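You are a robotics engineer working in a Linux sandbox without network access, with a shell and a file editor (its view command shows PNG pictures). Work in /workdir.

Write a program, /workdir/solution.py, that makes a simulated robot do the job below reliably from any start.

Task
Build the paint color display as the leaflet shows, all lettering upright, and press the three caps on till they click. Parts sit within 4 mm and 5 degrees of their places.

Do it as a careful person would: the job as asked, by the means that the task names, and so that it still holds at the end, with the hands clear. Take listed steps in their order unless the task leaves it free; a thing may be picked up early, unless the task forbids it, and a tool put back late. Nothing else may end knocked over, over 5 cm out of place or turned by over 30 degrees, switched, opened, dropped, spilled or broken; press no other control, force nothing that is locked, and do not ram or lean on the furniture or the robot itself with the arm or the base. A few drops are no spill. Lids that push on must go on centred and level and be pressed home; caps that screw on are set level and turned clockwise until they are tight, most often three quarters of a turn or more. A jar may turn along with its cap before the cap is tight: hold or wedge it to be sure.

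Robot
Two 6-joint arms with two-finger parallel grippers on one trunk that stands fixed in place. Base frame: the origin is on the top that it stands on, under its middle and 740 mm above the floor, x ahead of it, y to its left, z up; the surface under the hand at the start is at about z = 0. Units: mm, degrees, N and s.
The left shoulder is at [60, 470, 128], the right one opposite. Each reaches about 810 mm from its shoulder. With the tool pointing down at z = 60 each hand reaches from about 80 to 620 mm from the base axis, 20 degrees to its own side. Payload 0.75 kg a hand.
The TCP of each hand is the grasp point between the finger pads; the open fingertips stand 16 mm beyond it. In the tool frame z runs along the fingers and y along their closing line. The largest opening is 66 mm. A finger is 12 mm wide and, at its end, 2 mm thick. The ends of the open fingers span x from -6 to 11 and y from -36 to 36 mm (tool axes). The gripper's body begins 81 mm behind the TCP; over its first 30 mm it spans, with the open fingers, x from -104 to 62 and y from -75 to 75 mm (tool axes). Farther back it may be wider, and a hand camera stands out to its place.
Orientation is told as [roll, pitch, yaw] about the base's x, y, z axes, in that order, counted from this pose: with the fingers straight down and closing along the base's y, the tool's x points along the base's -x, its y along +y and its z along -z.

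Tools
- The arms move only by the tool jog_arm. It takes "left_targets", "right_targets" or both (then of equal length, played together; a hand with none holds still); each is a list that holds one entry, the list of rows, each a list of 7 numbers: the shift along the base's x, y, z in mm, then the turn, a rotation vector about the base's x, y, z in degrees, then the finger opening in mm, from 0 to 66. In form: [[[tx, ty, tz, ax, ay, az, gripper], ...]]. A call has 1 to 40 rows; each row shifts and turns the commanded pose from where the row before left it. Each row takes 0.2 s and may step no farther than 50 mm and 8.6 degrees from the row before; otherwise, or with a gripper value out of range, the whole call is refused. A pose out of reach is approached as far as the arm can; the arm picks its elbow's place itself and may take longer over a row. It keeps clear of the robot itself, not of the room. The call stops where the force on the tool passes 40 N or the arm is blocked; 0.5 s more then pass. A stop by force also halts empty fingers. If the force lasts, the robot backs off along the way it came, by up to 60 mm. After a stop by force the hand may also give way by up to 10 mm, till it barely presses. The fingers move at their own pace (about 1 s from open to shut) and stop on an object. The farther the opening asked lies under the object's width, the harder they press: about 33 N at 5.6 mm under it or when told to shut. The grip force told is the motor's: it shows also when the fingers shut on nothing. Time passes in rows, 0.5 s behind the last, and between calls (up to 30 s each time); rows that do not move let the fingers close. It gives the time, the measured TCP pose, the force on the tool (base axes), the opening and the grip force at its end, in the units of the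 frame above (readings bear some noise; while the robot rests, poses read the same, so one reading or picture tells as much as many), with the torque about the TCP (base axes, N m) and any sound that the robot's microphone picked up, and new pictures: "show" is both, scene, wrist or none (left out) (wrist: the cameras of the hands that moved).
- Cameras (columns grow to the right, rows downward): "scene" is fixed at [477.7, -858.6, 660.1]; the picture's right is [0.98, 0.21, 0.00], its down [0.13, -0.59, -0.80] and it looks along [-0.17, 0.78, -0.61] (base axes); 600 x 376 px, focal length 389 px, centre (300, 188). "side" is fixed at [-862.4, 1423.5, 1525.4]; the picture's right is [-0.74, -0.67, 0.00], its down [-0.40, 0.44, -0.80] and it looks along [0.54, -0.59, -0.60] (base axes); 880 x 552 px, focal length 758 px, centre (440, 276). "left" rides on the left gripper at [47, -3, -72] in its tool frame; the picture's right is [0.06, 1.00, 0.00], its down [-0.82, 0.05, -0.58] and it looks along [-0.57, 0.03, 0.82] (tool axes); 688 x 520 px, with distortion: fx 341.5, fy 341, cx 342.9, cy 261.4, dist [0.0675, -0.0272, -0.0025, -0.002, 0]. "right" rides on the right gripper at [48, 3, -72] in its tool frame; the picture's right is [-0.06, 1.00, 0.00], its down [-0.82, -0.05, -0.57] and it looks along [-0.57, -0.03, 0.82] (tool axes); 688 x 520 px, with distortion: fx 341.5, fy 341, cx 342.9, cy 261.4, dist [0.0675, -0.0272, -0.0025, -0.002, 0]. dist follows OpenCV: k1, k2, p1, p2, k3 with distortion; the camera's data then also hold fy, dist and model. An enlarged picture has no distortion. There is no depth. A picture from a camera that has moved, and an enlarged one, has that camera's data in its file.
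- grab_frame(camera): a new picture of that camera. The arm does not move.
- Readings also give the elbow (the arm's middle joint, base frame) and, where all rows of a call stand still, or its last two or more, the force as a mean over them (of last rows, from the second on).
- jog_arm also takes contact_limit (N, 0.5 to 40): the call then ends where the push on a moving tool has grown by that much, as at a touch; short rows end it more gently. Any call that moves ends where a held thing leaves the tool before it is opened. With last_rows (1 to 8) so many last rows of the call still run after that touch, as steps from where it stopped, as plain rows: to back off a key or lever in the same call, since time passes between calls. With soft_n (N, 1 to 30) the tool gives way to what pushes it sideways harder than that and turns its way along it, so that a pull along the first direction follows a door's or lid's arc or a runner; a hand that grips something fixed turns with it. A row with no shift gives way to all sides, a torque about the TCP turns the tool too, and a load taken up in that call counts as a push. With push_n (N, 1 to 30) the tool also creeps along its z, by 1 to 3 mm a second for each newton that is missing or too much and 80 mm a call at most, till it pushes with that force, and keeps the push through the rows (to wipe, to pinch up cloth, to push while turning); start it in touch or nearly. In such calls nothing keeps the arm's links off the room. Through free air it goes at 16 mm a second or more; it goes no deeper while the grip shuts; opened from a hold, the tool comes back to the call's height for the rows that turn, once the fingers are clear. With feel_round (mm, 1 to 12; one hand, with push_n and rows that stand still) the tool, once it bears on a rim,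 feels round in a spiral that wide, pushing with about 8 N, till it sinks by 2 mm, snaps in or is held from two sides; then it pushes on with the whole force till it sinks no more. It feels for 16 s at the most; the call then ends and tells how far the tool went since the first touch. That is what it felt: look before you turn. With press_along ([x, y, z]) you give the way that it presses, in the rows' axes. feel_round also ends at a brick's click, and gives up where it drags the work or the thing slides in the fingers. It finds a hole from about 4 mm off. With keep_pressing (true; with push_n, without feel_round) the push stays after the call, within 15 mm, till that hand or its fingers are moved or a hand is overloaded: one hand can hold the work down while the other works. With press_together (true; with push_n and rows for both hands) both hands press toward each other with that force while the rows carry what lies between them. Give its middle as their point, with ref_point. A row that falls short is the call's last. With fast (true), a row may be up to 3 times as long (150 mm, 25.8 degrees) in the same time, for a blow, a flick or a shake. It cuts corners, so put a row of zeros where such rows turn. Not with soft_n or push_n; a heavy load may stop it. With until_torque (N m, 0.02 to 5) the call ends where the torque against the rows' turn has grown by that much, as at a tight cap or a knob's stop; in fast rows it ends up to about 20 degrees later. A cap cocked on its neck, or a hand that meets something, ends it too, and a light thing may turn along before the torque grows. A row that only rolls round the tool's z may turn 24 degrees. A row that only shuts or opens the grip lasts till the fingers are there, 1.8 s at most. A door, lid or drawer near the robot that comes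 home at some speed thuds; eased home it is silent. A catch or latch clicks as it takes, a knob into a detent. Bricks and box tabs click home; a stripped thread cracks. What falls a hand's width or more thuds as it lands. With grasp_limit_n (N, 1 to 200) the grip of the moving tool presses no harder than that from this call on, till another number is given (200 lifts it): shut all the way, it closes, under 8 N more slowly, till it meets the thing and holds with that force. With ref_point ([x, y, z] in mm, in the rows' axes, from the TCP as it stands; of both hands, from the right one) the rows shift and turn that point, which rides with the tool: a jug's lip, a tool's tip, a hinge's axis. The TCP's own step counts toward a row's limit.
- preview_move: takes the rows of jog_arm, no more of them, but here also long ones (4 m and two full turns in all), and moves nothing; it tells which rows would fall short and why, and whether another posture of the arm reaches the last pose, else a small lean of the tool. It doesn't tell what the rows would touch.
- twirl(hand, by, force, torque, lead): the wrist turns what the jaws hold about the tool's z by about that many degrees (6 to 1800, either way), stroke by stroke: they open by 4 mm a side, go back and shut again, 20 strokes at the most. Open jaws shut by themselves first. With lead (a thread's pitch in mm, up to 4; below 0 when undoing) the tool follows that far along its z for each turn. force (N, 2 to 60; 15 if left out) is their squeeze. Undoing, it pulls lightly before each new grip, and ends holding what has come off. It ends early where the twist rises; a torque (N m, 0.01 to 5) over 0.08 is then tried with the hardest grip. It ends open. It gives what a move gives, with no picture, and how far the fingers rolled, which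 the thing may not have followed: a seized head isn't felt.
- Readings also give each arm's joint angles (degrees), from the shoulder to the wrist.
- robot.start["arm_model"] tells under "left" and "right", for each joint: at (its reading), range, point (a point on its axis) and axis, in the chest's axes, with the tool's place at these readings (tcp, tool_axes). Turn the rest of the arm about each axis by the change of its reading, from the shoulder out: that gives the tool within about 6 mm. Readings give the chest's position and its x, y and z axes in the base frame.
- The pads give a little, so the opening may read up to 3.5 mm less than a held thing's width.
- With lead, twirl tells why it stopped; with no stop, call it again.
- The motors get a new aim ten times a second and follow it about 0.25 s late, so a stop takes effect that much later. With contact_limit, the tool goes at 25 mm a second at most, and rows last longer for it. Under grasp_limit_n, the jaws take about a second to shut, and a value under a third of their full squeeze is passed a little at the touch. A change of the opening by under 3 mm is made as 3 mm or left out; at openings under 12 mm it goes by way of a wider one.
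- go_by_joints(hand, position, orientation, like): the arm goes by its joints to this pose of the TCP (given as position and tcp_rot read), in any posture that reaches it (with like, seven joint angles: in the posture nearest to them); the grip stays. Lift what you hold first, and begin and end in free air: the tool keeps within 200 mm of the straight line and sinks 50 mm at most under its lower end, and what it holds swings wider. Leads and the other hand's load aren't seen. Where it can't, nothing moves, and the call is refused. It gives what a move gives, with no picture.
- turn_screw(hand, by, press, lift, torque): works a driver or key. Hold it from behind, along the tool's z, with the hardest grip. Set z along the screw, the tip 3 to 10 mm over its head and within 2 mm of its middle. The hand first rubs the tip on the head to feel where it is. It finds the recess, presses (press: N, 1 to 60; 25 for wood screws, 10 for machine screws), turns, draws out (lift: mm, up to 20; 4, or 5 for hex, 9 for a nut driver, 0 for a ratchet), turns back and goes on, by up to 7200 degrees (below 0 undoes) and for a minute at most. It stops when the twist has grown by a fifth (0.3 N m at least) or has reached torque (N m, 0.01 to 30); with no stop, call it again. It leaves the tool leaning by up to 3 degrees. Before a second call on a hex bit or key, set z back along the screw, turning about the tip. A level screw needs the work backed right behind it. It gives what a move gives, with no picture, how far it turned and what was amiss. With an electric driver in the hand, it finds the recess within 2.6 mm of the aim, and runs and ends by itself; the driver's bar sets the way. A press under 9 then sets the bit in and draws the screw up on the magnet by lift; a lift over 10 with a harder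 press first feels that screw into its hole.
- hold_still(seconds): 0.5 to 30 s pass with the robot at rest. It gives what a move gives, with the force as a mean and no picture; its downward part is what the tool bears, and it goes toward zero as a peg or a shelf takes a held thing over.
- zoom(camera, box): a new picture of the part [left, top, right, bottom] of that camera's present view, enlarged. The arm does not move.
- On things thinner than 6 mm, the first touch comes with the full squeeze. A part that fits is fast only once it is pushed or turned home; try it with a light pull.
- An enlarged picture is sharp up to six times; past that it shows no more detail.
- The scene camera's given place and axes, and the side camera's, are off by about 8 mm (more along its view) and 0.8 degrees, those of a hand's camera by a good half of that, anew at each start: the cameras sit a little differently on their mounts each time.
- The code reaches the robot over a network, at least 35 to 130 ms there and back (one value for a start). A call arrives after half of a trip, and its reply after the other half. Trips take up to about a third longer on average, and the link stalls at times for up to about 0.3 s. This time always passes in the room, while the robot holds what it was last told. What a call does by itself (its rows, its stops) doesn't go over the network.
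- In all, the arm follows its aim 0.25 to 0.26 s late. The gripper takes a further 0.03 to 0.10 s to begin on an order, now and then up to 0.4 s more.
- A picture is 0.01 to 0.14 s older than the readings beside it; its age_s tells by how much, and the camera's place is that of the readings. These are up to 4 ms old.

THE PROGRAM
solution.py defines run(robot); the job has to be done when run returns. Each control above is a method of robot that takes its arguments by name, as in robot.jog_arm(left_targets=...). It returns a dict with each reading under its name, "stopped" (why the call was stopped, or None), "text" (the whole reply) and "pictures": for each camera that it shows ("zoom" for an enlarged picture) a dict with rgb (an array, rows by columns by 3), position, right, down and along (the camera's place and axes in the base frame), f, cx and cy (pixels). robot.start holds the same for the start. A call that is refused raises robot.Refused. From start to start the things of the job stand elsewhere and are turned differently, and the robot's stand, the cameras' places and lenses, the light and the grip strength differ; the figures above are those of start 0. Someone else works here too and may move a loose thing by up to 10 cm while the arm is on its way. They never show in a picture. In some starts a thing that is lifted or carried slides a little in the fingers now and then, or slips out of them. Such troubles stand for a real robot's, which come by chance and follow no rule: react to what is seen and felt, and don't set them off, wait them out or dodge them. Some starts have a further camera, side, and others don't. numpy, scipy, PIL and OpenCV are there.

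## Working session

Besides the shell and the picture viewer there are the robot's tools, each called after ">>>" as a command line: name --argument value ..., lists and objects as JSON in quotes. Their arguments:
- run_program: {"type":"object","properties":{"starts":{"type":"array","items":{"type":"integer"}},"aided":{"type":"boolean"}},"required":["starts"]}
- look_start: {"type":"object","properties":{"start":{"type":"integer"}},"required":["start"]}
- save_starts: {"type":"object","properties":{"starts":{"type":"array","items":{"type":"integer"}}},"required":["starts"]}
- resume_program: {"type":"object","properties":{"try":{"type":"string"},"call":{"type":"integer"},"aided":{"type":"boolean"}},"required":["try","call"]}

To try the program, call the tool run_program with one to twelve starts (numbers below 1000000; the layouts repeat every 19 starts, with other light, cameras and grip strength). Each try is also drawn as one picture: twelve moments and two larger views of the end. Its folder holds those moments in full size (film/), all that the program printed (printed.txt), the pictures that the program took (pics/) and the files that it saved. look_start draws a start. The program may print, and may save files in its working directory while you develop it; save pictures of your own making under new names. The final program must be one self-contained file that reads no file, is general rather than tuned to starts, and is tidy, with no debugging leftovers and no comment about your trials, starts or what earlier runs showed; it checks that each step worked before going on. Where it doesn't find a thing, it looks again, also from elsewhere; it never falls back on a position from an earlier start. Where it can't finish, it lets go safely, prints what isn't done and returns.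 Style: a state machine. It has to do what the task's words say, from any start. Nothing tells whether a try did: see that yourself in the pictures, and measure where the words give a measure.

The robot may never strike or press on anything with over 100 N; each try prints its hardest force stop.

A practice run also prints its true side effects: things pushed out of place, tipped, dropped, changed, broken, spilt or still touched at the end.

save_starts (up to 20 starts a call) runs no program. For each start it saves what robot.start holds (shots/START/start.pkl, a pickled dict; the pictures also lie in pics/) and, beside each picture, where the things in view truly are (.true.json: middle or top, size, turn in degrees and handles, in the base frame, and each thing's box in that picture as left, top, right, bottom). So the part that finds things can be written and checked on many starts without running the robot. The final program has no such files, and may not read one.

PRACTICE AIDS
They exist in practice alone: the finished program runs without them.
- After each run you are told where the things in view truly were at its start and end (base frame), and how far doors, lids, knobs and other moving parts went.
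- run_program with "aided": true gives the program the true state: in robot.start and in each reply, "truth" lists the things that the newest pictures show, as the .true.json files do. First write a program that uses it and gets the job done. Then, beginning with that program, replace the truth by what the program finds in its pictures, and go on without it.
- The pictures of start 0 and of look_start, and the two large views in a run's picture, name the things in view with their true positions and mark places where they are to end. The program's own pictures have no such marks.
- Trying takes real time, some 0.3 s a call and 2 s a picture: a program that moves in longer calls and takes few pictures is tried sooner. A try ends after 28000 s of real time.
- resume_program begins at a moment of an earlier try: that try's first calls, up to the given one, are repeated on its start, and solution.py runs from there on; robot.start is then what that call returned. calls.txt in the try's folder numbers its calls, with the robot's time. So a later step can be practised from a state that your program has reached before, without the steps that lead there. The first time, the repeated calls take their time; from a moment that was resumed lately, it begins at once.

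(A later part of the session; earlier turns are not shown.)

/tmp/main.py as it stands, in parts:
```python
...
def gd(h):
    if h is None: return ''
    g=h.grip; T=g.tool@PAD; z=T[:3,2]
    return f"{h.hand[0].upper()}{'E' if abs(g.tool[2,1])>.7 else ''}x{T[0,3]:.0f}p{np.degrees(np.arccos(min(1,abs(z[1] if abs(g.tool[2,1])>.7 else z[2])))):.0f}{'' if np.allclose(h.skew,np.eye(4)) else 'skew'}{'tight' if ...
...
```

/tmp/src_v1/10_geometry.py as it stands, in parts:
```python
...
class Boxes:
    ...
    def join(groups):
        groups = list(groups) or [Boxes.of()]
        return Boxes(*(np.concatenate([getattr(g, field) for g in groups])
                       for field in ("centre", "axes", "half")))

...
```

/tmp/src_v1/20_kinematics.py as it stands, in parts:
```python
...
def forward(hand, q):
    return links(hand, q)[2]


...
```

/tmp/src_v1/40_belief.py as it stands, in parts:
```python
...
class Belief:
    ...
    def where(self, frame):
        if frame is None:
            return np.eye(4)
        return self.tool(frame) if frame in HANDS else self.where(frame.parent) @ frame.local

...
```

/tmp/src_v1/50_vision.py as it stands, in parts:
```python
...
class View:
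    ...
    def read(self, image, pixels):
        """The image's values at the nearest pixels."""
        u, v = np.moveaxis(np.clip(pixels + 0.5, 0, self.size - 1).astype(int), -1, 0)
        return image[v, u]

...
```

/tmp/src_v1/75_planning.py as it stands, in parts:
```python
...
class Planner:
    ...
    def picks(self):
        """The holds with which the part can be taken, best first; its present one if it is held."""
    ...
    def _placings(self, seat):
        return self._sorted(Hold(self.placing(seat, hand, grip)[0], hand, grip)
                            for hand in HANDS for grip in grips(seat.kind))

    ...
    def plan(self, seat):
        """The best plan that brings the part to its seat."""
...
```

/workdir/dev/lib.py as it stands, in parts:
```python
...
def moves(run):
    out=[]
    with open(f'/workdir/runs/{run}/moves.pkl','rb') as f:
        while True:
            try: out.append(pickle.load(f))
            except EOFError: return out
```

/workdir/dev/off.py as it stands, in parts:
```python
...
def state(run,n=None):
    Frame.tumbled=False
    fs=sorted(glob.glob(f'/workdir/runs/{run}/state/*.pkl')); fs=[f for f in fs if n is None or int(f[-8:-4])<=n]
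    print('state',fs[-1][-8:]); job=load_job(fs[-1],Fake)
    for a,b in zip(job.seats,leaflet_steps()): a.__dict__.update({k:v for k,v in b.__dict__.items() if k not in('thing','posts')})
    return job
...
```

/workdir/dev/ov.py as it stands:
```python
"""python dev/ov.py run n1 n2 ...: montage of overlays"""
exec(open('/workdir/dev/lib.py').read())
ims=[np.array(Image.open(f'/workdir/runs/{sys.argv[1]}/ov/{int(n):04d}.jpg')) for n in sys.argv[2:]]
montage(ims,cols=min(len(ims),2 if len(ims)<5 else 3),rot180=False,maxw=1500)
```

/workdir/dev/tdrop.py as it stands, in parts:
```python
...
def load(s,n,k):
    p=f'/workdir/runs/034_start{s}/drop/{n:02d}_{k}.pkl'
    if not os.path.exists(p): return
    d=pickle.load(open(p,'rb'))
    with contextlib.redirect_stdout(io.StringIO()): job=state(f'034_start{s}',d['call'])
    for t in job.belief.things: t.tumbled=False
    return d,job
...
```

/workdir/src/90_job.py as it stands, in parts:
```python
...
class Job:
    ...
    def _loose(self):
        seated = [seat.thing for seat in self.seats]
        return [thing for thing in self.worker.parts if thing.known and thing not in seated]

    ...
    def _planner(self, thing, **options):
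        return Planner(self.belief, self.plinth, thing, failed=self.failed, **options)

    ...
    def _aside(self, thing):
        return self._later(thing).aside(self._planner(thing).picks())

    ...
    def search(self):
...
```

```bash
cd /workdir; cat > /tmp/slips.py <<'E'
exec(open('/workdir/dev/lib.py').read())
import pickle,re,os
n=0
for r in sorted(glob.glob('/workdir/runs/0*_start*')):
    if not os.path.exists(r+'/printed.txt'): continue
    L=[l for l in open(r+'/printed.txt') if l.strip()]
    for i,l in enumerate(L):
        if 'STOPPED' in l and 'left the tool' in l:
            c=int(re.match(r'\[(\d+)',l).group(1)); st=[x for x in L[:i] if 'STATE' in x][-1:]
            if any('DROP' in x for x in L[max(0,i-2):i]): continue
            mv=[]
            if os.path.exists(r+'/moves.pkl'):
                f=open(r+'/moves.pkl','rb')
                while True:
                    try: e=pickle.load(f)
                    except Exception: break
                    if c-3<=e['call']<=c: mv.append(f"{e['why']}:{np.round(forward(e['hand'],e['q1'])[:3,3]).astype(int).tolist()}")
            print(r.split('/')[-1],c,re.search(r'row \d+',l).group(0),' '.join(st[0].split()[3:7]) if st else '',*mv[-2:])
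E
python /tmp/slips.py | cut -c1-190
```

```text
027_start54 418 row 10 set_down 6 blue blue
033_start61 827 row 9 pick 15 sign sign set_grip<take:[414, -425, 24] follow<slide:[412, -424, 54]
038_start94 587 row 5 hover 11 rail rail follow<slide:[234, -16, 57] follow<sweep:[235, -15, 93]
041_start110 202 row 16 hand_over 3 red red follow<slide:[403, 129, 71] follow<sweep:[370, 72, 85]
041_start117 643 row 10 pick 11 rail rail set_grip<take:[244, 57, 22] follow<slide:[242, 55, 61]
```

```bash
cd /workdir; f(){ grep -v '^ *$' runs/043_start$1/printed.txt | grep -vE '^\[[0-9]+ [0-9]+s\] *$|  pic' | awk -v a=$2 -v b=$3 '{if(match($0,/^\[[0-9]+/)) c=substr($0,2,RLENGTH-1)+0; if(c>=a&&c<=b) print}' | sed -E 's/ +/ /g; s/cpu [0-9]+//' | cut -c1-${4:-140}; }; echo 133; f 133 800 845; echo 129; f 129 127 330 | grep -v among | head -48
```

```text
133
[801 1555s] STATE hover 13 cap cap 0.2 Rx-1p30 seat 
[805 1568s] DROP cap [ 305. -162. 105.]
test drop
[808 1573s] STATE recover 13 cap 
the cap has slipped out
[811 1573s] STATE search 13 cap 
[821 1590s] REFOUND cap [274. 12. 11.] t90 nearest ('red sample slat', [404.0, 6.0, 50.0], 0)
[821 1590s] STATE pick 13 cap cap 0.8 Rx0p30 seat 
[830 1622s] STATE hover 13 cap cap 0.2 Rx0p30 seat 
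[833 1636s] DROP cap [394. -42. 242.]
[834 1637s] SOUND heard thud
test drop
[836 1640s] STATE recover 13 cap 
the cap has slipped out
[840 1640s] STATE let_go 13 cap cap? 
[840 1640s] STATE finish 13 cap cap? 
[845 1684s] STATE report 13 cap cap? 
not done: cap, cap, sign
[845 1684s] END 1765s wall
129
[127 220s] DROP post [ 231. -167. 152.]
test drop
[130 224s] STATE recover 1 post 
the post has slipped out
[133 224s] STATE check 1 post 
the post is not in its place
[152 256s] STATE recover 1 post 
[155 256s] STATE search 1 post 
[158 262s] REFOUND post [103. -25. 45.] t87 nearest ('grooved post', [188.0, -76.0, 99.0], 0)
[158 262s] STATE pick 1 post post 0.0 Rx0p0 seat 
[168 285s] STATE hover 1 post post 0.0 Rx0p1 seat 
[181 311s] in hand [-0.08 -0.38 1.1 ] [-0.4 -0.41 0.08]
[188 319s] aligned 0.14 h 12.7 sd [0.31 0.29 0.3 ]
[191 320s] seen: depth 0.1 [ 5.52 1.04 -0.15 5.51 1.04 -0.02]
the post did not enter
[191 320s] STATE recover 1 post 
[195 323s] STATE hover 1 post post 0.0 Rx-0p0 seat 
[209 354s] in hand [-0.58 -0.25 -0.23] [-0.49 0.3 -0.05]
[221 368s] aligned 0.53 h 10.8 sd [0.54 0.51 0.22]
[224 370s] seen: depth 7.6 [-0.71 -0.94 -7.7 -0.65 -0.91 -7.52]
[225 373s] down: height -0.0 release 0.0
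[228 379s] STATE check 1 post 
[229 379s] CHECK [-0.14 -0.17 0.35 -0.29 -0.3 -0.05]
[229 379s] TRUTH plinth [216.0, -173.0, 17.0] -66.0 grooved[-100,14,82]y0t0 grooved[0,14,82]y0t0
[229 379s] STATE drag 2 post 
[234 391s] STATE pick 2 post post 2.1 Rx0p75 seat 
[255 470s] STATE hover 2 post post 0.1 Rx0p75 seat 
the post is not seen over its place
[278 504s] STATE recover 2 post 
[282 504s] STATE hover 2 post post 0.1 Rx0p75 seat 
the post is not seen over its place
[305 542s] STATE recover 2 post 
[309 542s] STATE hover 2 post post 0.1 Rx0p75 seat 
the post is not seen over its place
```

```bash
cd /workdir; grep -v '^ *$' runs/043_start129/printed.txt | awk '{if(match($0,/^\[[0-9]+/)) c=substr($0,2,RLENGTH-1)+0; if(c>=229&&c<=278) print}' | grep '  pic' | sed -E 's/ +/ /g' | cut -c1-210 | tail -16; cat > /tmp/t1.py <<'E'
exec(open('/workdir/dev/off.py').read())
job=state('043_start133',840); b=job.belief
for t in job.worker.parts:
    if t.kind=='cap': print(t.known,t.tumbled,t.parent and t.parent.name,np.round(b.where(t)[:3,3]),np.round(b.where(t)[2,:3],2))
print(job.effort,[gd(h) for h in job.failed])
for t in job._loose():
    if t.kind=='cap':
        P=job._planner(t); print(len(P.picks()),len(P._placings(job.seat)),P.plan(job.seat).cost,job._aside(t).cost)
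print([ (s.name,np.round(s.thing.local[:3,3],1)) for s in job.seats if s.thing and s.kind in('rail','post','cap')])
E
python /tmp/t1.py
```

```text
[248 451s] pic244 right f651 post:0.66/0.5/1.2mm
[249 451s] pic248 right f342 right:0.90/0.2 plinth:0.58/0.8/0.6mm !post:0.24/4.1/2.4mm cap:0.73/0.2/0.1mm cap:0.63/0.9/0.3mm cap:0.75/0.4/0.1mm !post:0.14/2.5/1.0mm
[255 470s] pic249 right f486 !post:0.41/2.0/4.5mm
[261 487s] pic258 scene f1750 plinth:0.57/1.0/0.3mm post:0.57/0.3/0.1mm post:0.67/2.2/0.5mm !post:0.39/2.0/2.1mm
[262 487s] pic261 left f511 plinth:0.75/0.8/0.8mm post:0.65/0.3/0.1mm !post:0.39/2.3/3.1mm
[263 487s] pic262 left f1475 plinth:0.86/0.3/0.0mm !post:0.25/1.1/1.5mm
[266 491s] pic263 left f342 !left:0.71/0.2 plinth:0.55/0.9/0.1mm post:0.60/0.4/0.1mm cap:0.59/1.3/0.4mm
[267 491s] pic266 left f514 plinth:0.76/0.4/0.1mm post:0.66/0.3/0.0mm !post:0.36/1.6/2.2mm
[268 491s] pic267 left f1468 plinth:0.87/0.2/0.0mm !post:0.27/1.2/1.6mm
[271 496s] pic268 left f342 !left:0.69/0.2 plinth:0.58/0.8/0.1mm post:0.57/0.3/0.0mm cap:0.65/0.9/0.2mm
[272 496s] pic271 left f503 plinth:0.74/0.4/0.1mm post:0.67/0.4/0.1mm !post:0.37/1.6/2.2mm
[273 496s] pic272 left f1447 plinth:0.71/1.3/0.1mm !post:0.28/1.1/1.6mm
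[276 504s] pic273 left f342 !left:0.70/0.3 plinth:0.68/0.5/0.0mm post:0.60/0.9/0.1mm cap:0.56/0.9/0.2mm
[277 504s] pic276 left f692 plinth:0.77/0.6/1.2mm post:0.79/0.8/0.1mm !post:0.25/1.5/2.4mm
[278 504s] pic277 left f1991 plinth:0.74/1.4/0.3mm !post:0.29/0.9/0.9mm
[278 504s] pic278 left f342 left:0.86/0.1 plinth:0.74/0.5/0.1mm holder:0.81/1.2/0.3mm post:0.56/0.5/0.0mm sign:0.61/0.5/0.1mm !cap:0.38/0.6/0.1mm !cap:0.38/0.6/0.1mm
state 0840.pkl
True True None [274.  12.  11.] [0. 1. 0.]
False True None [394. -42. 237.] [0.01 0.02 1.  ]
True False plinth [394.  61. 187.] [0. 0. 1.]
Counter({'tries': 22, 'searches': 1}) ['Rx-1p30', 'Rx0p30']
7 384 inf inf
[('post', array([-100.3,   14.4,   82. ])), ('post', array([-0.5, 14.4, 82.2])), ('post', array([100.1,  14.2,  82.4])), ('rail', array([ -0.4,  14.6, 152.7])), ('cap', array([-100.5,   14.2,  170.5]))]
```

```bash
cd /workdir; python dev/ov.py 043_start129 243 244 249 261 266 271 2>&1 | tail -2
```

```text
(no output)
```

View /tmp/m.png

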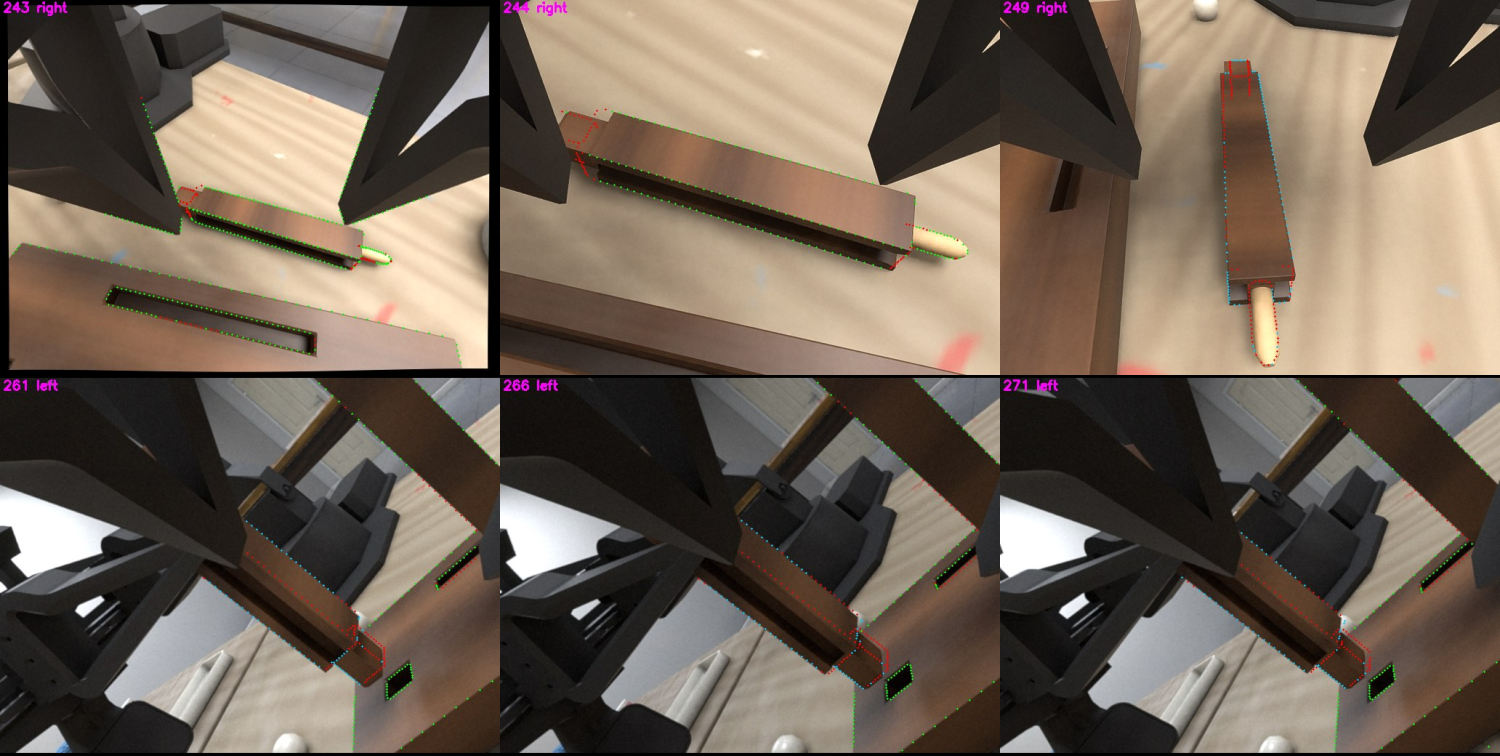

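```bash
cd /workdir; f(){ grep -v '^ *$' runs/043_start$1/printed.txt | grep -vE '^\[[0-9]+ [0-9]+s\] *$' | awk -v a=$2 -v b=$3 '{if(match($0,/^\[[0-9]+/)) c=substr($0,2,RLENGTH-1)+0; if(c>=a&&c<=b) print}' | sed -E 's/ +/ /g; s/cpu [0-9]+//' | cut -c1-${4:-140}; }; f 127 826 866 150 | grep -E 'STATE|cap:|in hand|seen|aligned' | sed -E 's/(plinth|tray|holder|leaflet|red|orange|yellow|white|black|blue|green|pink):[^ ]+ //g' | head -16; echo; f 122 500 725 | grep -E 'STATE|CHECK|TRUTH|^the|seen:|down:' | sed -E 's/TRUTH plinth [^g]*//' | head -42
```

```text
[831 1762s] pic830 right f342 right:0.97/0.0 !sign:0.10/0.1/0.1mm cap:0.63/1.0/0.5mm !sign:0.11/0.2/0.1mm
[831 1762s] pic831 right f1222 cap:0.67/1.7/20.6mm
[831 1762s] STATE pick 13 cap cap 0.4 Rx0p15 seat 
[835 1776s] pic834 right f342 right:0.94/0.0 !sign:0.06/0.1/0.1mm cap:0.94/0.5/0.7mm cap:0.49/1.1/0.3mm !!
[841 1789s] pic835 right f1343 cap:0.91/0.3/0.7mm
[841 1789s] STATE hover 13 cap cap 0.2 Rx-1p15 seat 
[849 1810s] pic848 left f1174 post:0.72/0.7/0.7mm post:0.77/1.0/0.2mm rail:0.60/0.8/0.1mm !cap:0.43/0.5/0.8mm
[856 1834s] pic852 left f1012 post:0.72/0.8/0.4mm post:0.81/0.6/0.0mm rail:0.50/0.8/0.2mm cap:0.56/0.4/0.5mm
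[857 1834s] pic856 left f986 post:0.65/0.7/1.0mm post:0.78/0.1/0.0mm rail:0.70/1.2/0.3mm !cap:0.46/0.4/0.5mm
[860 1843s] in hand [ 0.35 -0.02 -0.4 ] [ 0. -0.79 -0.01]
[860 1843s] pic860 left f1626 post:0.66/0.5/0.3mm post:0.65/0.6/0.1mm rail:0.54/1.3/0.3mm cap:0.49/0.8/0.9mm

[507 988s] STATE pick 2 post post 3.7 Lx0p75 seat 
[519 1025s] STATE hover 2 post post 0.6 Lx-0p76 seat 
[574 1117s] seen: depth 20.3 [ 1.93 2.05 -20.48 2.21 2.09 -20.17]
the post did not enter
[574 1117s] STATE recover 2 post 
[578 1120s] STATE hover 2 post post 0.5 Lx0p76 seat 
[617 1184s] seen: depth 17.4 [ 0.38 1.01 -17.64 0.45 1.01 -17.24]
[618 1187s] down: height 0.4 release 0.0
[621 1193s] STATE check 2 post 
[622 1193s] CHECK [ 0.05 0.02 -0.56 0.01 -0. 0.66]
[622 1193s] grooved[-100,13,82]y0t0 grooved[100,15,82]y1t0 grooved[-56,30,29]y85t90
[622 1193s] STATE pick 3 red red 1.5 Lx10p12 seat 
[636 1223s] STATE hover 3 red red 1.6 Lx10p12 seat 
[665 1297s] seen: depth 22.5 [ 1.5 -0.41 -20.84 1.42 -0.36 -24.17]
[666 1302s] down: height 73.6 release 73.33333333333334
[669 1307s] STATE check 3 red 
[673 1317s] CHECK [-0.01 0.05 23.91 0.01 1.02 0.03]
the red is not home yet
[673 1317s] STATE press 3 red 
[690 1359s] STATE check 3 red 
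the red is not in its place
[714 1400s] STATE recover 3 red 
[718 1400s] STATE search 3 red 
[725 1416s] STATE drag 3 red 
```

```bash
cd /workdir; python dev/ov.py 043_start127 831 835 852 2>&1 | tail -2; grep -n 'RESTING\b' -A9 src/55_finding.py | head -40 | cut -c1-170
```

```text
22:RESTING = {"slat": PROPPED, "sign": PROPPED, "post": PROPPED, "cap": spread([60, 60, 0.5], 0.1)}
23-SOLITARY, LETTERED = ("slat", "sign", "cap"), ("slat", "sign")
24-ZONE = np.array([[-20, -640], [700, 640]])
25-
26-
27-def paint(thing):
28-    return PAINT.get(thing.kind, [thing.name])
29-
30-
31-def in_own_axes(covariance, T):
--
40:        return [(rest, RESTING.get(thing.kind, LEVEL)) for rest in RESTS[thing.kind]]
41-    ways = [(0, spread([60, 60, 2], [0.1, 0.1, 30])), (25, RAISED)]
42-    ways += [(0, TILTED), (30, TILTED)] * (thing.kind != "cap")
43-    return [(shift(Z * lift) @ rest, leeway)
44-            for rest in RESTS[thing.kind] + UPSET.get(thing.kind, []) for lift, leeway in ways]
45-
46-
47-def table_tint(belief, view):
48-    """The most common tint where a view should show the table; None if it shows too little."""
49-    grid = np.c_[np.random.default_rng(0).uniform([0, -600], [520, 600], (6000, 2)), np.zeros(6000)]
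```

View /tmp/m.png

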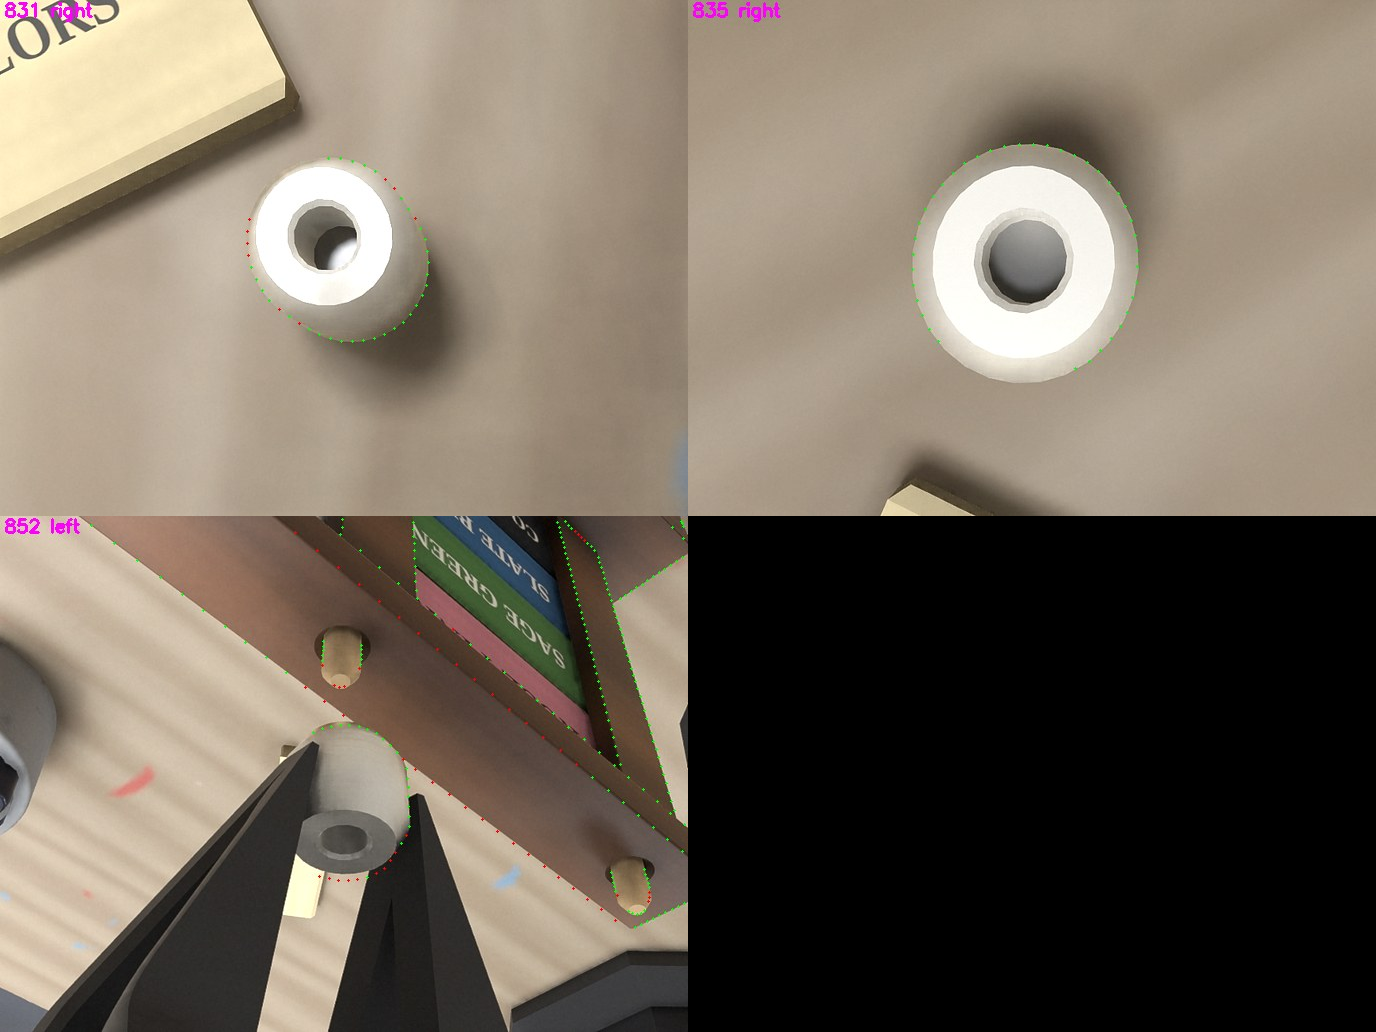

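```bash
cd /workdir; sed -n 1,46p src/55_finding.py | cut -c1-150; sed -n '/def lettering/,$p' src/55_finding.py; grep -n -i 'cap\|revol\|round' src/30_shapes.py | cut -c1-170
```

```text
# ---------------------------------------------------------------------------- finding things by colour

# Log ratios red/green and blue/green and log brightness, against the table's: means, deviations.
COLOURS = {"table": (0.0, 0.0, -0.1, 0.022, 0.025, 0.25), "red": (0.72, 0.06, -0.7, 0.17, 0.05, 0.35),
           "black": (-0.07, 0.16, -1.1, 0.05, 0.08, 0.35), "orange": (0.5, -0.58, -0.45, 0.07, 0.11, 0.35),
           "blue": (-0.43, 0.4, -0.45, 0.12, 0.08, 0.35), "yellow": (0.1, -0.78, -0.3, 0.05, 0.16, 0.35),
           "green": (-0.38, -0.28, -0.5, 0.1, 0.07, 0.35), "white": (-0.07, 0.11, 0.2, 0.025, 0.03, 0.3),
           "pink": (0.28, 0.21, -0.05, 0.06, 0.045, 0.35), "cream": (-0.01, -0.095, 0.05, 0.022, 0.033, 0.33),
           "pale": (0.09, -0.135, -0.05, 0.025, 0.03, 0.27), "dark": (0.19, -0.1, -0.75, 0.08, 0.12, 0.33)}
PAINT = {"leaflet": ["dark"], "tray": ["pale", "cream"], "holder": ["pale", "cream"], "plinth": ["dark"],
         "post": ["dark"], "rail": ["dark"], "sign": ["cream"], "cap": ["white"], "fingers": ["black"]}

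# The ways in which each kind can rest on the table, and how closely it then keeps to them.
FLAT, HALF_TURN = turn(X * 90 * DEG), turn(Z * np.pi)
RESTS = {"leaflet": [shift(Z * PLAN_HEIGHT)], "tray": [shift(Z * 8)], "holder": [shift(Z * HOLDER_TOP)],
         "plinth": [shift(Z * 17)], "rail": [shift(Z * 6)], "cap": [shift(Z * 11.5)],
         "post": [shift(Z * 88), shift(Z * 11) @ FLAT, shift(Z * 12) @ turn(Y * 90 * DEG)],
         "slat": [shift(Z * 18), shift(Z * 5) @ FLAT], "sign": [shift(Z * 20), shift(Z * 5) @ FLAT]}
UPSET = {"cap": [shift(Z * 11.5) @ FLAT, shift(Z * 12) @ turn(X * 158 * DEG)], "rail": [shift(Z * 14) @ FLAT]}
LEVEL, PROPPED = spread([60, 60, 0.3], [0.1, 0.1, 30]), spread([60, 60, 7], [3, 3, 30])
RAISED, TILTED = spread([60, 60, 12], [1, 1, 30]), spread([60, 60, 15], [10, 10, 30])
RESTING = {"slat": PROPPED, "sign": PROPPED, "post": PROPPED, "cap": spread([60, 60, 0.5], 0.1)}
SOLITARY, LETTERED = ("slat", "sign", "cap"), ("slat", "sign")
ZONE = np.array([[-20, -640], [700, 640]])


def paint(thing):
    return PAINT.get(thing.kind, [thing.name])


def in_own_axes(covariance, T):
    """A covariance along the axes that T is given in, turned to T's own axes."""
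    A = adjoint(pose(T[:3, :3].T))
    return A @ covariance @ A.T


def rests(thing):
    """The poses to search a thing in, each with how closely it keeps to it."""
    if not thing.tumbled:
        return [(rest, RESTING.get(thing.kind, LEVEL)) for rest in RESTS[thing.kind]]
    ways = [(0, spread([60, 60, 2], [0.1, 0.1, 30])), (25, RAISED)]
    ways += [(0, TILTED), (30, TILTED)] * (thing.kind != "cap")
    return [(shift(Z * lift) @ rest, leeway)
            for rest in RESTS[thing.kind] + UPSET.get(thing.kind, []) for lift, leeway in ways]


    def lettering(self, thing, T):
        """1 if a part at T shows its lettering upright, -1 if upside down, 0 if blank; None if not to be told.

        The lettering is a band of fine contrast that lies toward the upper edge of either face.
        """
        view, eye = self.view, apply(inv(T), self.eye[:3, 3])
        x, z = np.meshgrid(np.arange(-32, 32, 0.4), [-6, -5, -4, -3, 3, 4, 5, 6])
        points = apply(T, np.c_[x.ravel(), np.full(x.size, np.sign(eye[1]) * thing.shape.size[1] / 2), z.ravel()])
        pixels = view.pixels(apply(inv(self.eye), points))
        hidden = self.belief.screens(view.camera, thing).grown(3).hide(self.eye[:3, 3], points, 5.0)
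        usable = (view.read(view.valid, pixels) & ~hidden).reshape(x.shape).all(0)
        usable = usable[1:] & usable[:-1]
        if abs(unit(eye)[1]) < 0.25 or usable.mean() < 0.3 or view.f / np.linalg.norm(eye) < 2:
            return None
        tones = cv2.remap(view.tones, pixels.reshape(*x.shape, 2).astype(np.float32), None, cv2.INTER_LINEAR)
        lower, upper = (np.diff(tones.mean(2))[:, usable] ** 2).reshape(2, -1).mean(1) + 0.012
        return 1 if upper > 5 * lower else -1 if lower > 5 * upper else 0 if lower + upper < 0.04 else None

    def candidates(self, thing):
        """Where the thing would match a patch of its colour: overlap, pose as seen and as at rest."""
        rng, eye, found = np.random.default_rng(0), self.eye[:3, 3], []
        screens = self.belief.screens(self.view.camera, thing).grown(3)
        mask = cv2.morphologyEx(self.mask(thing).astype(np.uint8), cv2.MORPH_OPEN, np.ones((2, 2)))
        grid = np.mgrid[:self.view.size[1]:4, :self.view.size[0]:4][::-1]
        taken = self._taken(thing, grid.reshape(2, -1).T).reshape(grid[0].shape).astype(np.uint8)
        taken = cv2.resize(taken, mask.shape[::-1], interpolation=cv2.INTER_NEAREST)
        votes, mask = np.where(mask, 1.0 - 0.65 * taken, 0.85 * self.blind - 1.0), mask * (1 - taken)
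        _, patches, stats, _ = cv2.connectedComponentsWithStats(mask)
        for patch in np.flatnonzero(stats[:, 4] > 25)[1:]:
            rays = self.view.rays(rng.choice(np.argwhere(patches == patch), 60)[:, ::-1]) @ self.eye[:3, :3].T
            for rest, leeway in rests(thing):
                depth = (rest[2, 3] - eye[2]) / np.minimum(rays[:, 2], -0.05)
                places = eye + rays * depth[:, None]
                places = places[((places[:, :2] > ZONE[0]) & (places[:, :2] < ZONE[1])).all(1)]
                extent = np.sort(thing.shape.size) * self.view.f / np.median(depth)
                if len(places) and stats[patch, 4] > 0.25 * extent[0] * extent[2]:
                    places = places[~screens.hide(eye, places, 8.0)]
                    if len(places) >= 6:
                        total, area, *poses = self._climb(thing, rest, leeway is TILTED, places, votes, rng)
                        if total > 0.45 * max(area, stats[patch, 4] * (thing.kind in SOLITARY)):
                            found.append((total / max(area, stats[patch, 4]), *poses, leeway))
        return sorted(found, key=lambda entry: -entry[0])[:12 if thing.tumbled else 5]

    def _climb(self, thing, rest, tilted, places, votes, rng):
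        """Searches place, range, heading and any tilt for the most votes; gives votes, area and poses."""
        trials = np.array([(x, y, 0, yaw, 0, 0) for x, y, _ in places[:25]
                           for yaw in (np.arange(12) + rng.uniform()) * 30 * DEG])
        scales = [*[thing.shape.size.max()] * 2, 6.0, 2.0, *[2.0 * tilted] * 2]
        for width in np.geomspace(0.12, 0.01, 14 if tilted else 7):
            poses = np.tile(np.eye(4), (len(trials), 1, 1))
            poses[:, :3, :3] = Rotation.from_euler("ZYX", trials[:, 3:]).as_matrix() @ rest[:3, :3]
            poses[:, :2, 3], poses[:, 2, 3] = trials[:, :2], rest[2, 3]
            poses[:, :3, 3] += unit(self.eye[:3, 3] - poses[:, :3, 3]) * 25 * np.tanh(trials[:, 2:3])
            total, area = self._cover(thing.shape, poses, votes)
            best = np.argsort(-total * (1 - 0.1 * (trials[:, 4:] ** 2).sum(1)))[:6]
            steps = rng.normal(0, width, (120, 6)) * scales * rng.integers(0, 2, (120, 6))
            trials = np.vstack([trials[best], trials[best].repeat(20, 0) + steps])
        T, heading = poses[best[0]], trials[0, 3]
        sight = T[:3, 3] - self.eye[:3, 3]
        rested = pose(rot(Z * heading) @ rest[:3, :3], T[:3, 3] + sight * (rest[2, 3] - T[2, 3]) / sight[2])
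        return total[best[0]], area[best[0]], T, rested
4:    """A thing's boxes, its straight edges, and the point clouds of its round pieces."""
8:        self.spans, self.slanted, self.edges, self.rounds = [], [], [], []
62:        self.rounds.append(np.array([(r * np.cos(a), r * np.sin(a), z) for r, z in profile for a in angles]))
86:        for number, cloud in enumerate(self.rounds):
154:def cap_shape():
184:          "post": post_shape(), "rail": rail_shape(), "cap": cap_shape(), "fingers": fingers_shape(),
```

```bash
cd /workdir; sed -n 154,166p src/30_shapes.py; sed -n 56,64p src/30_shapes.py; sed -n 1,62p src/50_vision.py | cut -c1-140; sed -n '/^class Scan/,/def _taken/p' src/55_finding.py | cut -c1-140
```

```text
def cap_shape():
    return Shape((23, 23, 23)).solid(-10, 10, -10, 10, -11.5, 11.5).lathe(
        [(9, -11.5), (11.5, -7.4), (11.5, 3.5), (8.6, 9.3), (3.5, 11.5)])


def leaflet_shape():
    """The sheet on its easel, from the middle of its dark plan view, by which it is found."""
    shape = Shape((138, 25, 44))
    for x0, x1, y0, y1 in ((-336, 84, -44.7, 257.3), (-69, 69, -25.2, 25.2)):
        corners = apply(SHEET, [(x0, y0, 0), (x1, y0, 0), (x1, y1, 0), (x0, y1, 0)])
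        shape.rim(corners, SHEET[:3, 2], doubt=1.0)
    shape.solid(-336, 84, -18, 168, -PLAN_HEIGHT, 4 - PLAN_HEIGHT)
    for z in np.arange(0, 201, 40):
        return self.rim(np.array([(x + a * length / 2, y + b * width / 2, z)
                                  for a, b in ((-1, -1), (1, -1), (1, 1), (-1, 1))]))

    def lathe(self, profile):
        """A convex piece turned about z from (radius, z) pairs."""
        angles = np.arange(32) * np.pi / 16
        self.rounds.append(np.array([(r * np.cos(a), r * np.sin(a), z) for r, z in profile for a in angles]))
        return self

# ---------------------------------------------------------------------------- fitting edges

class View:
    """A picture, freed of distortion."""

    def __init__(self, camera, picture):
        self.camera, self.f = camera, picture["f"]
        self.centre = np.array([picture["cx"], picture["cy"]])
        self.rgb = np.ascontiguousarray(picture["rgb"])
        self.size = np.array(self.rgb.shape[1::-1])
        self.valid = np.ones(self.rgb.shape[:2], np.uint8)
        if picture.get("dist") is not None:
            K = np.array([[self.f, 0, self.centre[0]], [0, self.f, self.centre[1]], [0, 0, 1]])
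            lens = K.copy()
            lens[1, 1] = picture.get("fy", self.f)
            dist = np.asarray(picture["dist"], float)
            self.rgb, self.valid = (cv2.undistort(image, lens, dist, None, K) for image in (self.rgb, self.valid))
        self.valid = cv2.erode(self.valid, np.ones((7, 7)), borderValue=0) > 0
        self.tones = cv2.GaussianBlur(np.sqrt(self.rgb.astype(np.float32) + 8), (0, 0), 0.7)
        red, green, blue = cv2.split(np.log(cv2.GaussianBlur(self.rgb.astype(np.float32), (0, 0), 1.0) + 4))
        self.tints = cv2.merge([red - green, blue - green, (red + green + blue) / 3])

    def pixels(self, points):
        """Where points, given in the camera's frame, lie in the picture."""
        return points[..., :2] / np.maximum(points[..., 2:], 1.0) * self.f + self.centre

    def rays(self, pixels):
        flat = (np.asarray(pixels, float) - self.centre) / self.f
        return np.concatenate([flat, np.ones(flat.shape[:-1] + (1,))], -1)

    def read(self, image, pixels):
        """The image's values at the nearest pixels."""
        u, v = np.moveaxis(np.clip(pixels + 0.5, 0, self.size - 1).astype(int), -1, 0)
        return image[v, u]

    def steps(self, pixels, normals, reach, count):
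        """The strongest steps of colour along each normal: their offsets and strengths."""
        across, along = np.arange(-reach - 2, reach + 3), np.arange(-2, 3) * 1.2
        grid = (pixels[:, None, None] + across[:, None, None] * normals[:, None, None]
                + along[:, None] * (normals[:, None, None, ::-1] * [1, -1]))
        grid = grid.reshape(len(pixels), -1, 2).astype(np.float32)
        profile = cv2.remap(self.tones, grid, None, cv2.INTER_LINEAR, borderMode=cv2.BORDER_REPLICATE)
        profile = profile.reshape(len(pixels), len(across), len(along), 3).mean(2)
        slope = np.linalg.norm(profile[:, 2:] - profile[:, :-2], axis=2)
        before, here, after = slope[:, :-2], slope[:, 1:-1], slope[:, 2:]
        peaks = np.where((here >= before) & (here > after), here, 0)
        exact = np.clip((before - after) / np.minimum(2 * (before - 2 * here + after), -1e-6), -0.5, 0.5)
        best = np.argsort(-peaks, 1)[:, :count]
        return best - reach + np.take_along_axis(exact, best, 1), np.take_along_axis(peaks, best, 1)


class Fit:
    """Fits a thing's edges to a view.  Poses are those of the thing in the camera's frame."""

    def __init__(self, scan, thing, slack=0.0):
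        belief, view, self.slack = scan.belief, scan.view, slack
        self.belief, self.view, self.thing, self.mask = belief, view, thing, scan.mask(thing)
        self.camera = belief.camera[view.camera]
        self.expected = belief.relative(thing, self.camera)[0]
        self.prior = belief.doubt(thing, self.camera) + slack
        self.screens = belief.screens(view.camera, thing).at(inv(belief.where(self.camera))).grown(0.5)
        self.pose, self.information, self.support, self.count = self.expected, None, 0.0, 0
class Scan:
    """A view's pixels, sorted by colour."""

    def __init__(self, belief, view, table):
        self.belief, self.view = belief, view
        tints = view.tints - table.astype(np.float32)
        costs = [((tints - model[:3]) / model[3:]) ** 2 @ np.ones(3, np.float32) + 2 * np.log(model[3:]).sum()
                 for model in np.array(list(COLOURS.values()), np.float32)]
        self.labels = np.argmin(costs, 0)
        self.blind = self._mask(["black"]) | ~view.valid

    @property
    def eye(self):
        return self.belief.where(self.belief.camera[self.view.camera])

    def _mask(self, colours):
        return np.isin(list(COLOURS), colours)[self.labels] & self.view.valid

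    def mask(self, thing):
        return self._mask(paint(thing))

    def _cover(self, shape, poses, votes):
        """For each pose, the votes of the pixels that the shape covers, and their number."""
        points, normals = shape.skin
        poses = inv(self.eye) @ poses
        R = poses[:, :3, :3].transpose(0, 2, 1)
        points = points @ R + poses[:, None, :3, 3]
        depth = np.maximum(points[..., 2], 30)
        area = np.maximum(-((normals @ R) * points).sum(2), 0) * self.view.f ** 2 / depth ** 3
        return (area * self.view.read(votes, self.view.pixels(points))).sum(1), area.sum(1)

    def _taken(self, thing, pixels):
```

```bash
cd /workdir; cat dev/ov.py | cut -c1-220; grep -n 'overlay' -A7 dev/hooks.py | cut -c1-240 | head -40; cat dev/lib.py | cut -c1-200
```

```text
"""python dev/ov.py run n1 n2 ...: montage of overlays"""
exec(open('/workdir/dev/lib.py').read())
ims=[np.array(Image.open(f'/workdir/runs/{sys.argv[1]}/ov/{int(n):04d}.jpg')) for n in sys.argv[2:]]
montage(ims,cols=min(len(ims),2 if len(ims)<5 else 3),rot180=False,maxw=1500)
19:def flush_overlay():
20-    p=DEV['pending']
21-    if not p: return
22-    if p.get('raw') and KEEP:
23-        os.makedirs('raw',exist_ok=True); v=p['view']; pickle.dump((v.camera,v.f,v.centre,cv2.imencode('.jpg',v.rgb,[1,97])[1],p['raw']),open(f"raw/{p['n']:04d}.pkl",'wb'))
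24-    DEV['pending']=None; im=np.clip(p['view'].rgb*1.25,0,255).astype(np.uint8); txt=[]
25-    for name,px,m,ok,t in p['fits']:
26-        for u,k in zip(px,m): cv2.circle(im,tuple(np.round(u).astype(int)),1,((0,255,0) if ok else (0,200,255)) if k>.4 else (255,0,0),-1)
--
34:    flush_overlay(); DEV['pending']=dict(view=view,n=DEV['calls'],fits=[]); return _scan0(self,view)
35-Eyes._scan=_scan
36-def note_fit(f,ok):
37-    p=DEV['pending']
38-    if p and f.view is p['view'] and hasattr(f,'match') and len(f.match)==len(f.pixels):
39-        d=untwist(inv(f.expected)@f.pose)
40-        if p['view'].f>400: p.setdefault('raw',[]).append((f.thing.name,f.thing.kind,f.pose,f.support,ok,(f.screens.centre,f.screens.axes,f.screens.half)))
41-        p['fits'].append((f.thing.name,f.pixels,f.match,ok,f"{'' if ok else '!'}{f.thing.name}:{f.support:.2f}/{f.surprise:.1f}"+(f"/{np.linalg.norm(d[:3]):.1f}mm" if f.thing.kind!='fingers' else '')))
"""loads the src modules as one namespace, plus drawing helpers"""
import glob,pickle,sys,time
for _f in sorted(glob.glob('/workdir/src/[0-9]*.py')): exec(compile(open(_f).read(),_f,'exec'))
from PIL import Image
np.set_printoptions(precision=2,suppress=True,linewidth=200)
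def montage(ims,out='/tmp/m.png',cols=2,rot180=True,maxw=1600):
    h=max(i.shape[0] for i in ims);w=max(i.shape[1] for i in ims);rows=(len(ims)+cols-1)//cols
    W=np.zeros((h*rows,w*cols,3),np.uint8)
    for k,i in enumerate(ims):
        if rot180:i=i[::-1,::-1]
        W[k//cols*h:k//cols*h+i.shape[0],k%cols*w:k%cols*w+i.shape[1]]=i
    if W.shape[1]>maxw: W=cv2.resize(W,None,fx=maxw/W.shape[1],fy=maxw/W.shape[1],interpolation=cv2.INTER_AREA)
    Image.fromarray(W).save(out)
def bright(v,g=1.3): return np.clip(v.rgb*g,0,255).astype(np.uint8)
def draw_fit(im,f,s=1):
    if f.count>=10 and hasattr(f,'match') and len(f.match)==len(f.pixels):
        for u,m in zip(f.pixels,f.match): cv2.circle(im,tuple(np.round((u+.5)*s-.5).astype(int)),1,(0,255,0) if m>.4 else (255,0,0),-1)
def draw_boxes(im,v,B,col=(255,255,0)):
    S=np.array(list(itertools.product((-1,1),repeat=3)))
    for c,R,h in zip(B.centre,B.axes,B.half):
        P=c+(S*h)@R.T
        for i in range(8):
            for b in(1,2,4):
                if not i&b and P[i,2]>5 and P[i|b,2]>5:
                    cv2.line(im,*[tuple(np.clip(np.round(v.pixels(P[k])),-9999,9999).astype(int)) for k in(i,i|b)],col,1)
KIND={'display plinth':'plinth','grooved post':'post','top rail':'rail','china post cap':'cap','title sign':'sign'}
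def kind_of(t): return KIND.get(t['name'],'slat' if 'slat' in t['name'] else None)
def truth_pose(t):
    R=rot(Z*t['yaw']*DEG)
    if t.get('tilt',0)>60: R=R@rot(X*np.pi/2)
    return pose(R,t['centre'])
def start_of(s):
    return pickle.load(open(f'/workdir/shots/{s%19}/start.pkl','rb'))
def plot(series,w=520,h=400,title=''):
    im=np.full((h,w,3),255,np.uint8); A=np.vstack(series); lo,hi=A.min(0),A.max(0); hi=np.maximum(hi,lo+1e-9)
    f=lambda p:(int(30+(p[0]-lo[0])/(hi[0]-lo[0])*(w-45)),int(h-20-(p[1]-lo[1])/(hi[1]-lo[1])*(h-45)))
    for S,c in zip(series,itertools.cycle([(0,0,255),(255,0,0),(0,150,0),(0,0,0),(200,120,0)])):
        for p,q in zip(S,S[1:]): cv2.line(im,f(p),f(q),c,1)
        for p in S: cv2.circle(im,f(p),2,c,-1)
    cv2.putText(im,f'{title} x {lo[0]:.2f}..{hi[0]:.2f} y {lo[1]:.2f}..{hi[1]:.2f}',(5,14),0,.45,(0,0,0)); return im
import re,json
def truth_of(s):
    out=[];cur=None
    for l in open('/workdir/dev/truth.txt'):
        if l.startswith('start'): cur=int(l.split()[1]); continue
        if cur==s%19:
            m=re.match(r'\s*(.*?)\s+\[(.*?)\] \[(.*?)\] yaw (\S+) tilt (\S+)',l)
            out.append(dict(name=m[1],centre=np.array(eval(m[2])),yaw=float(m[4]),tilt=float(m[5])))
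    return out
def load_belief(path,s):
    d=pickle.load(open(path,'rb')); st=start_of(s)
    st=dict(st); st['pictures']={k:v for k,v in st['pictures'].items() if k in d['frames']['camera']}
    if 'side' in d['frames']['camera'] and 'side' not in st['pictures']: st['pictures']['side']=start_of(0)['pictures']['side']
    b=Belief(st)
    for n,k,known,parent,local in d['things']: b.add(n,k)
    for t,(n,k,known,parent,local) in zip(b.things,d['things']):
        t.known,t.local=known,local; t.parent=parent if parent is None or parent in HANDS else b.things[parent]
    b.P,b.error,b.joints,b.opening,b.mount=d['P'],d['error'],d['joints'],d['opening'],d['mount']
    for k,v in d['frames'].items():
        for n,l in v.items(): getattr(b,k)[n].local=l
    b.surveyed=True
    return b
def heading(T): return np.arctan2(T[1, 0], T[0, 0])
def moves(run):
    out=[]
    with open(f'/workdir/runs/{run}/moves.pkl','rb') as f:
        while True:
            try: out.append(pickle.load(f))
            except EOFError: return out
```

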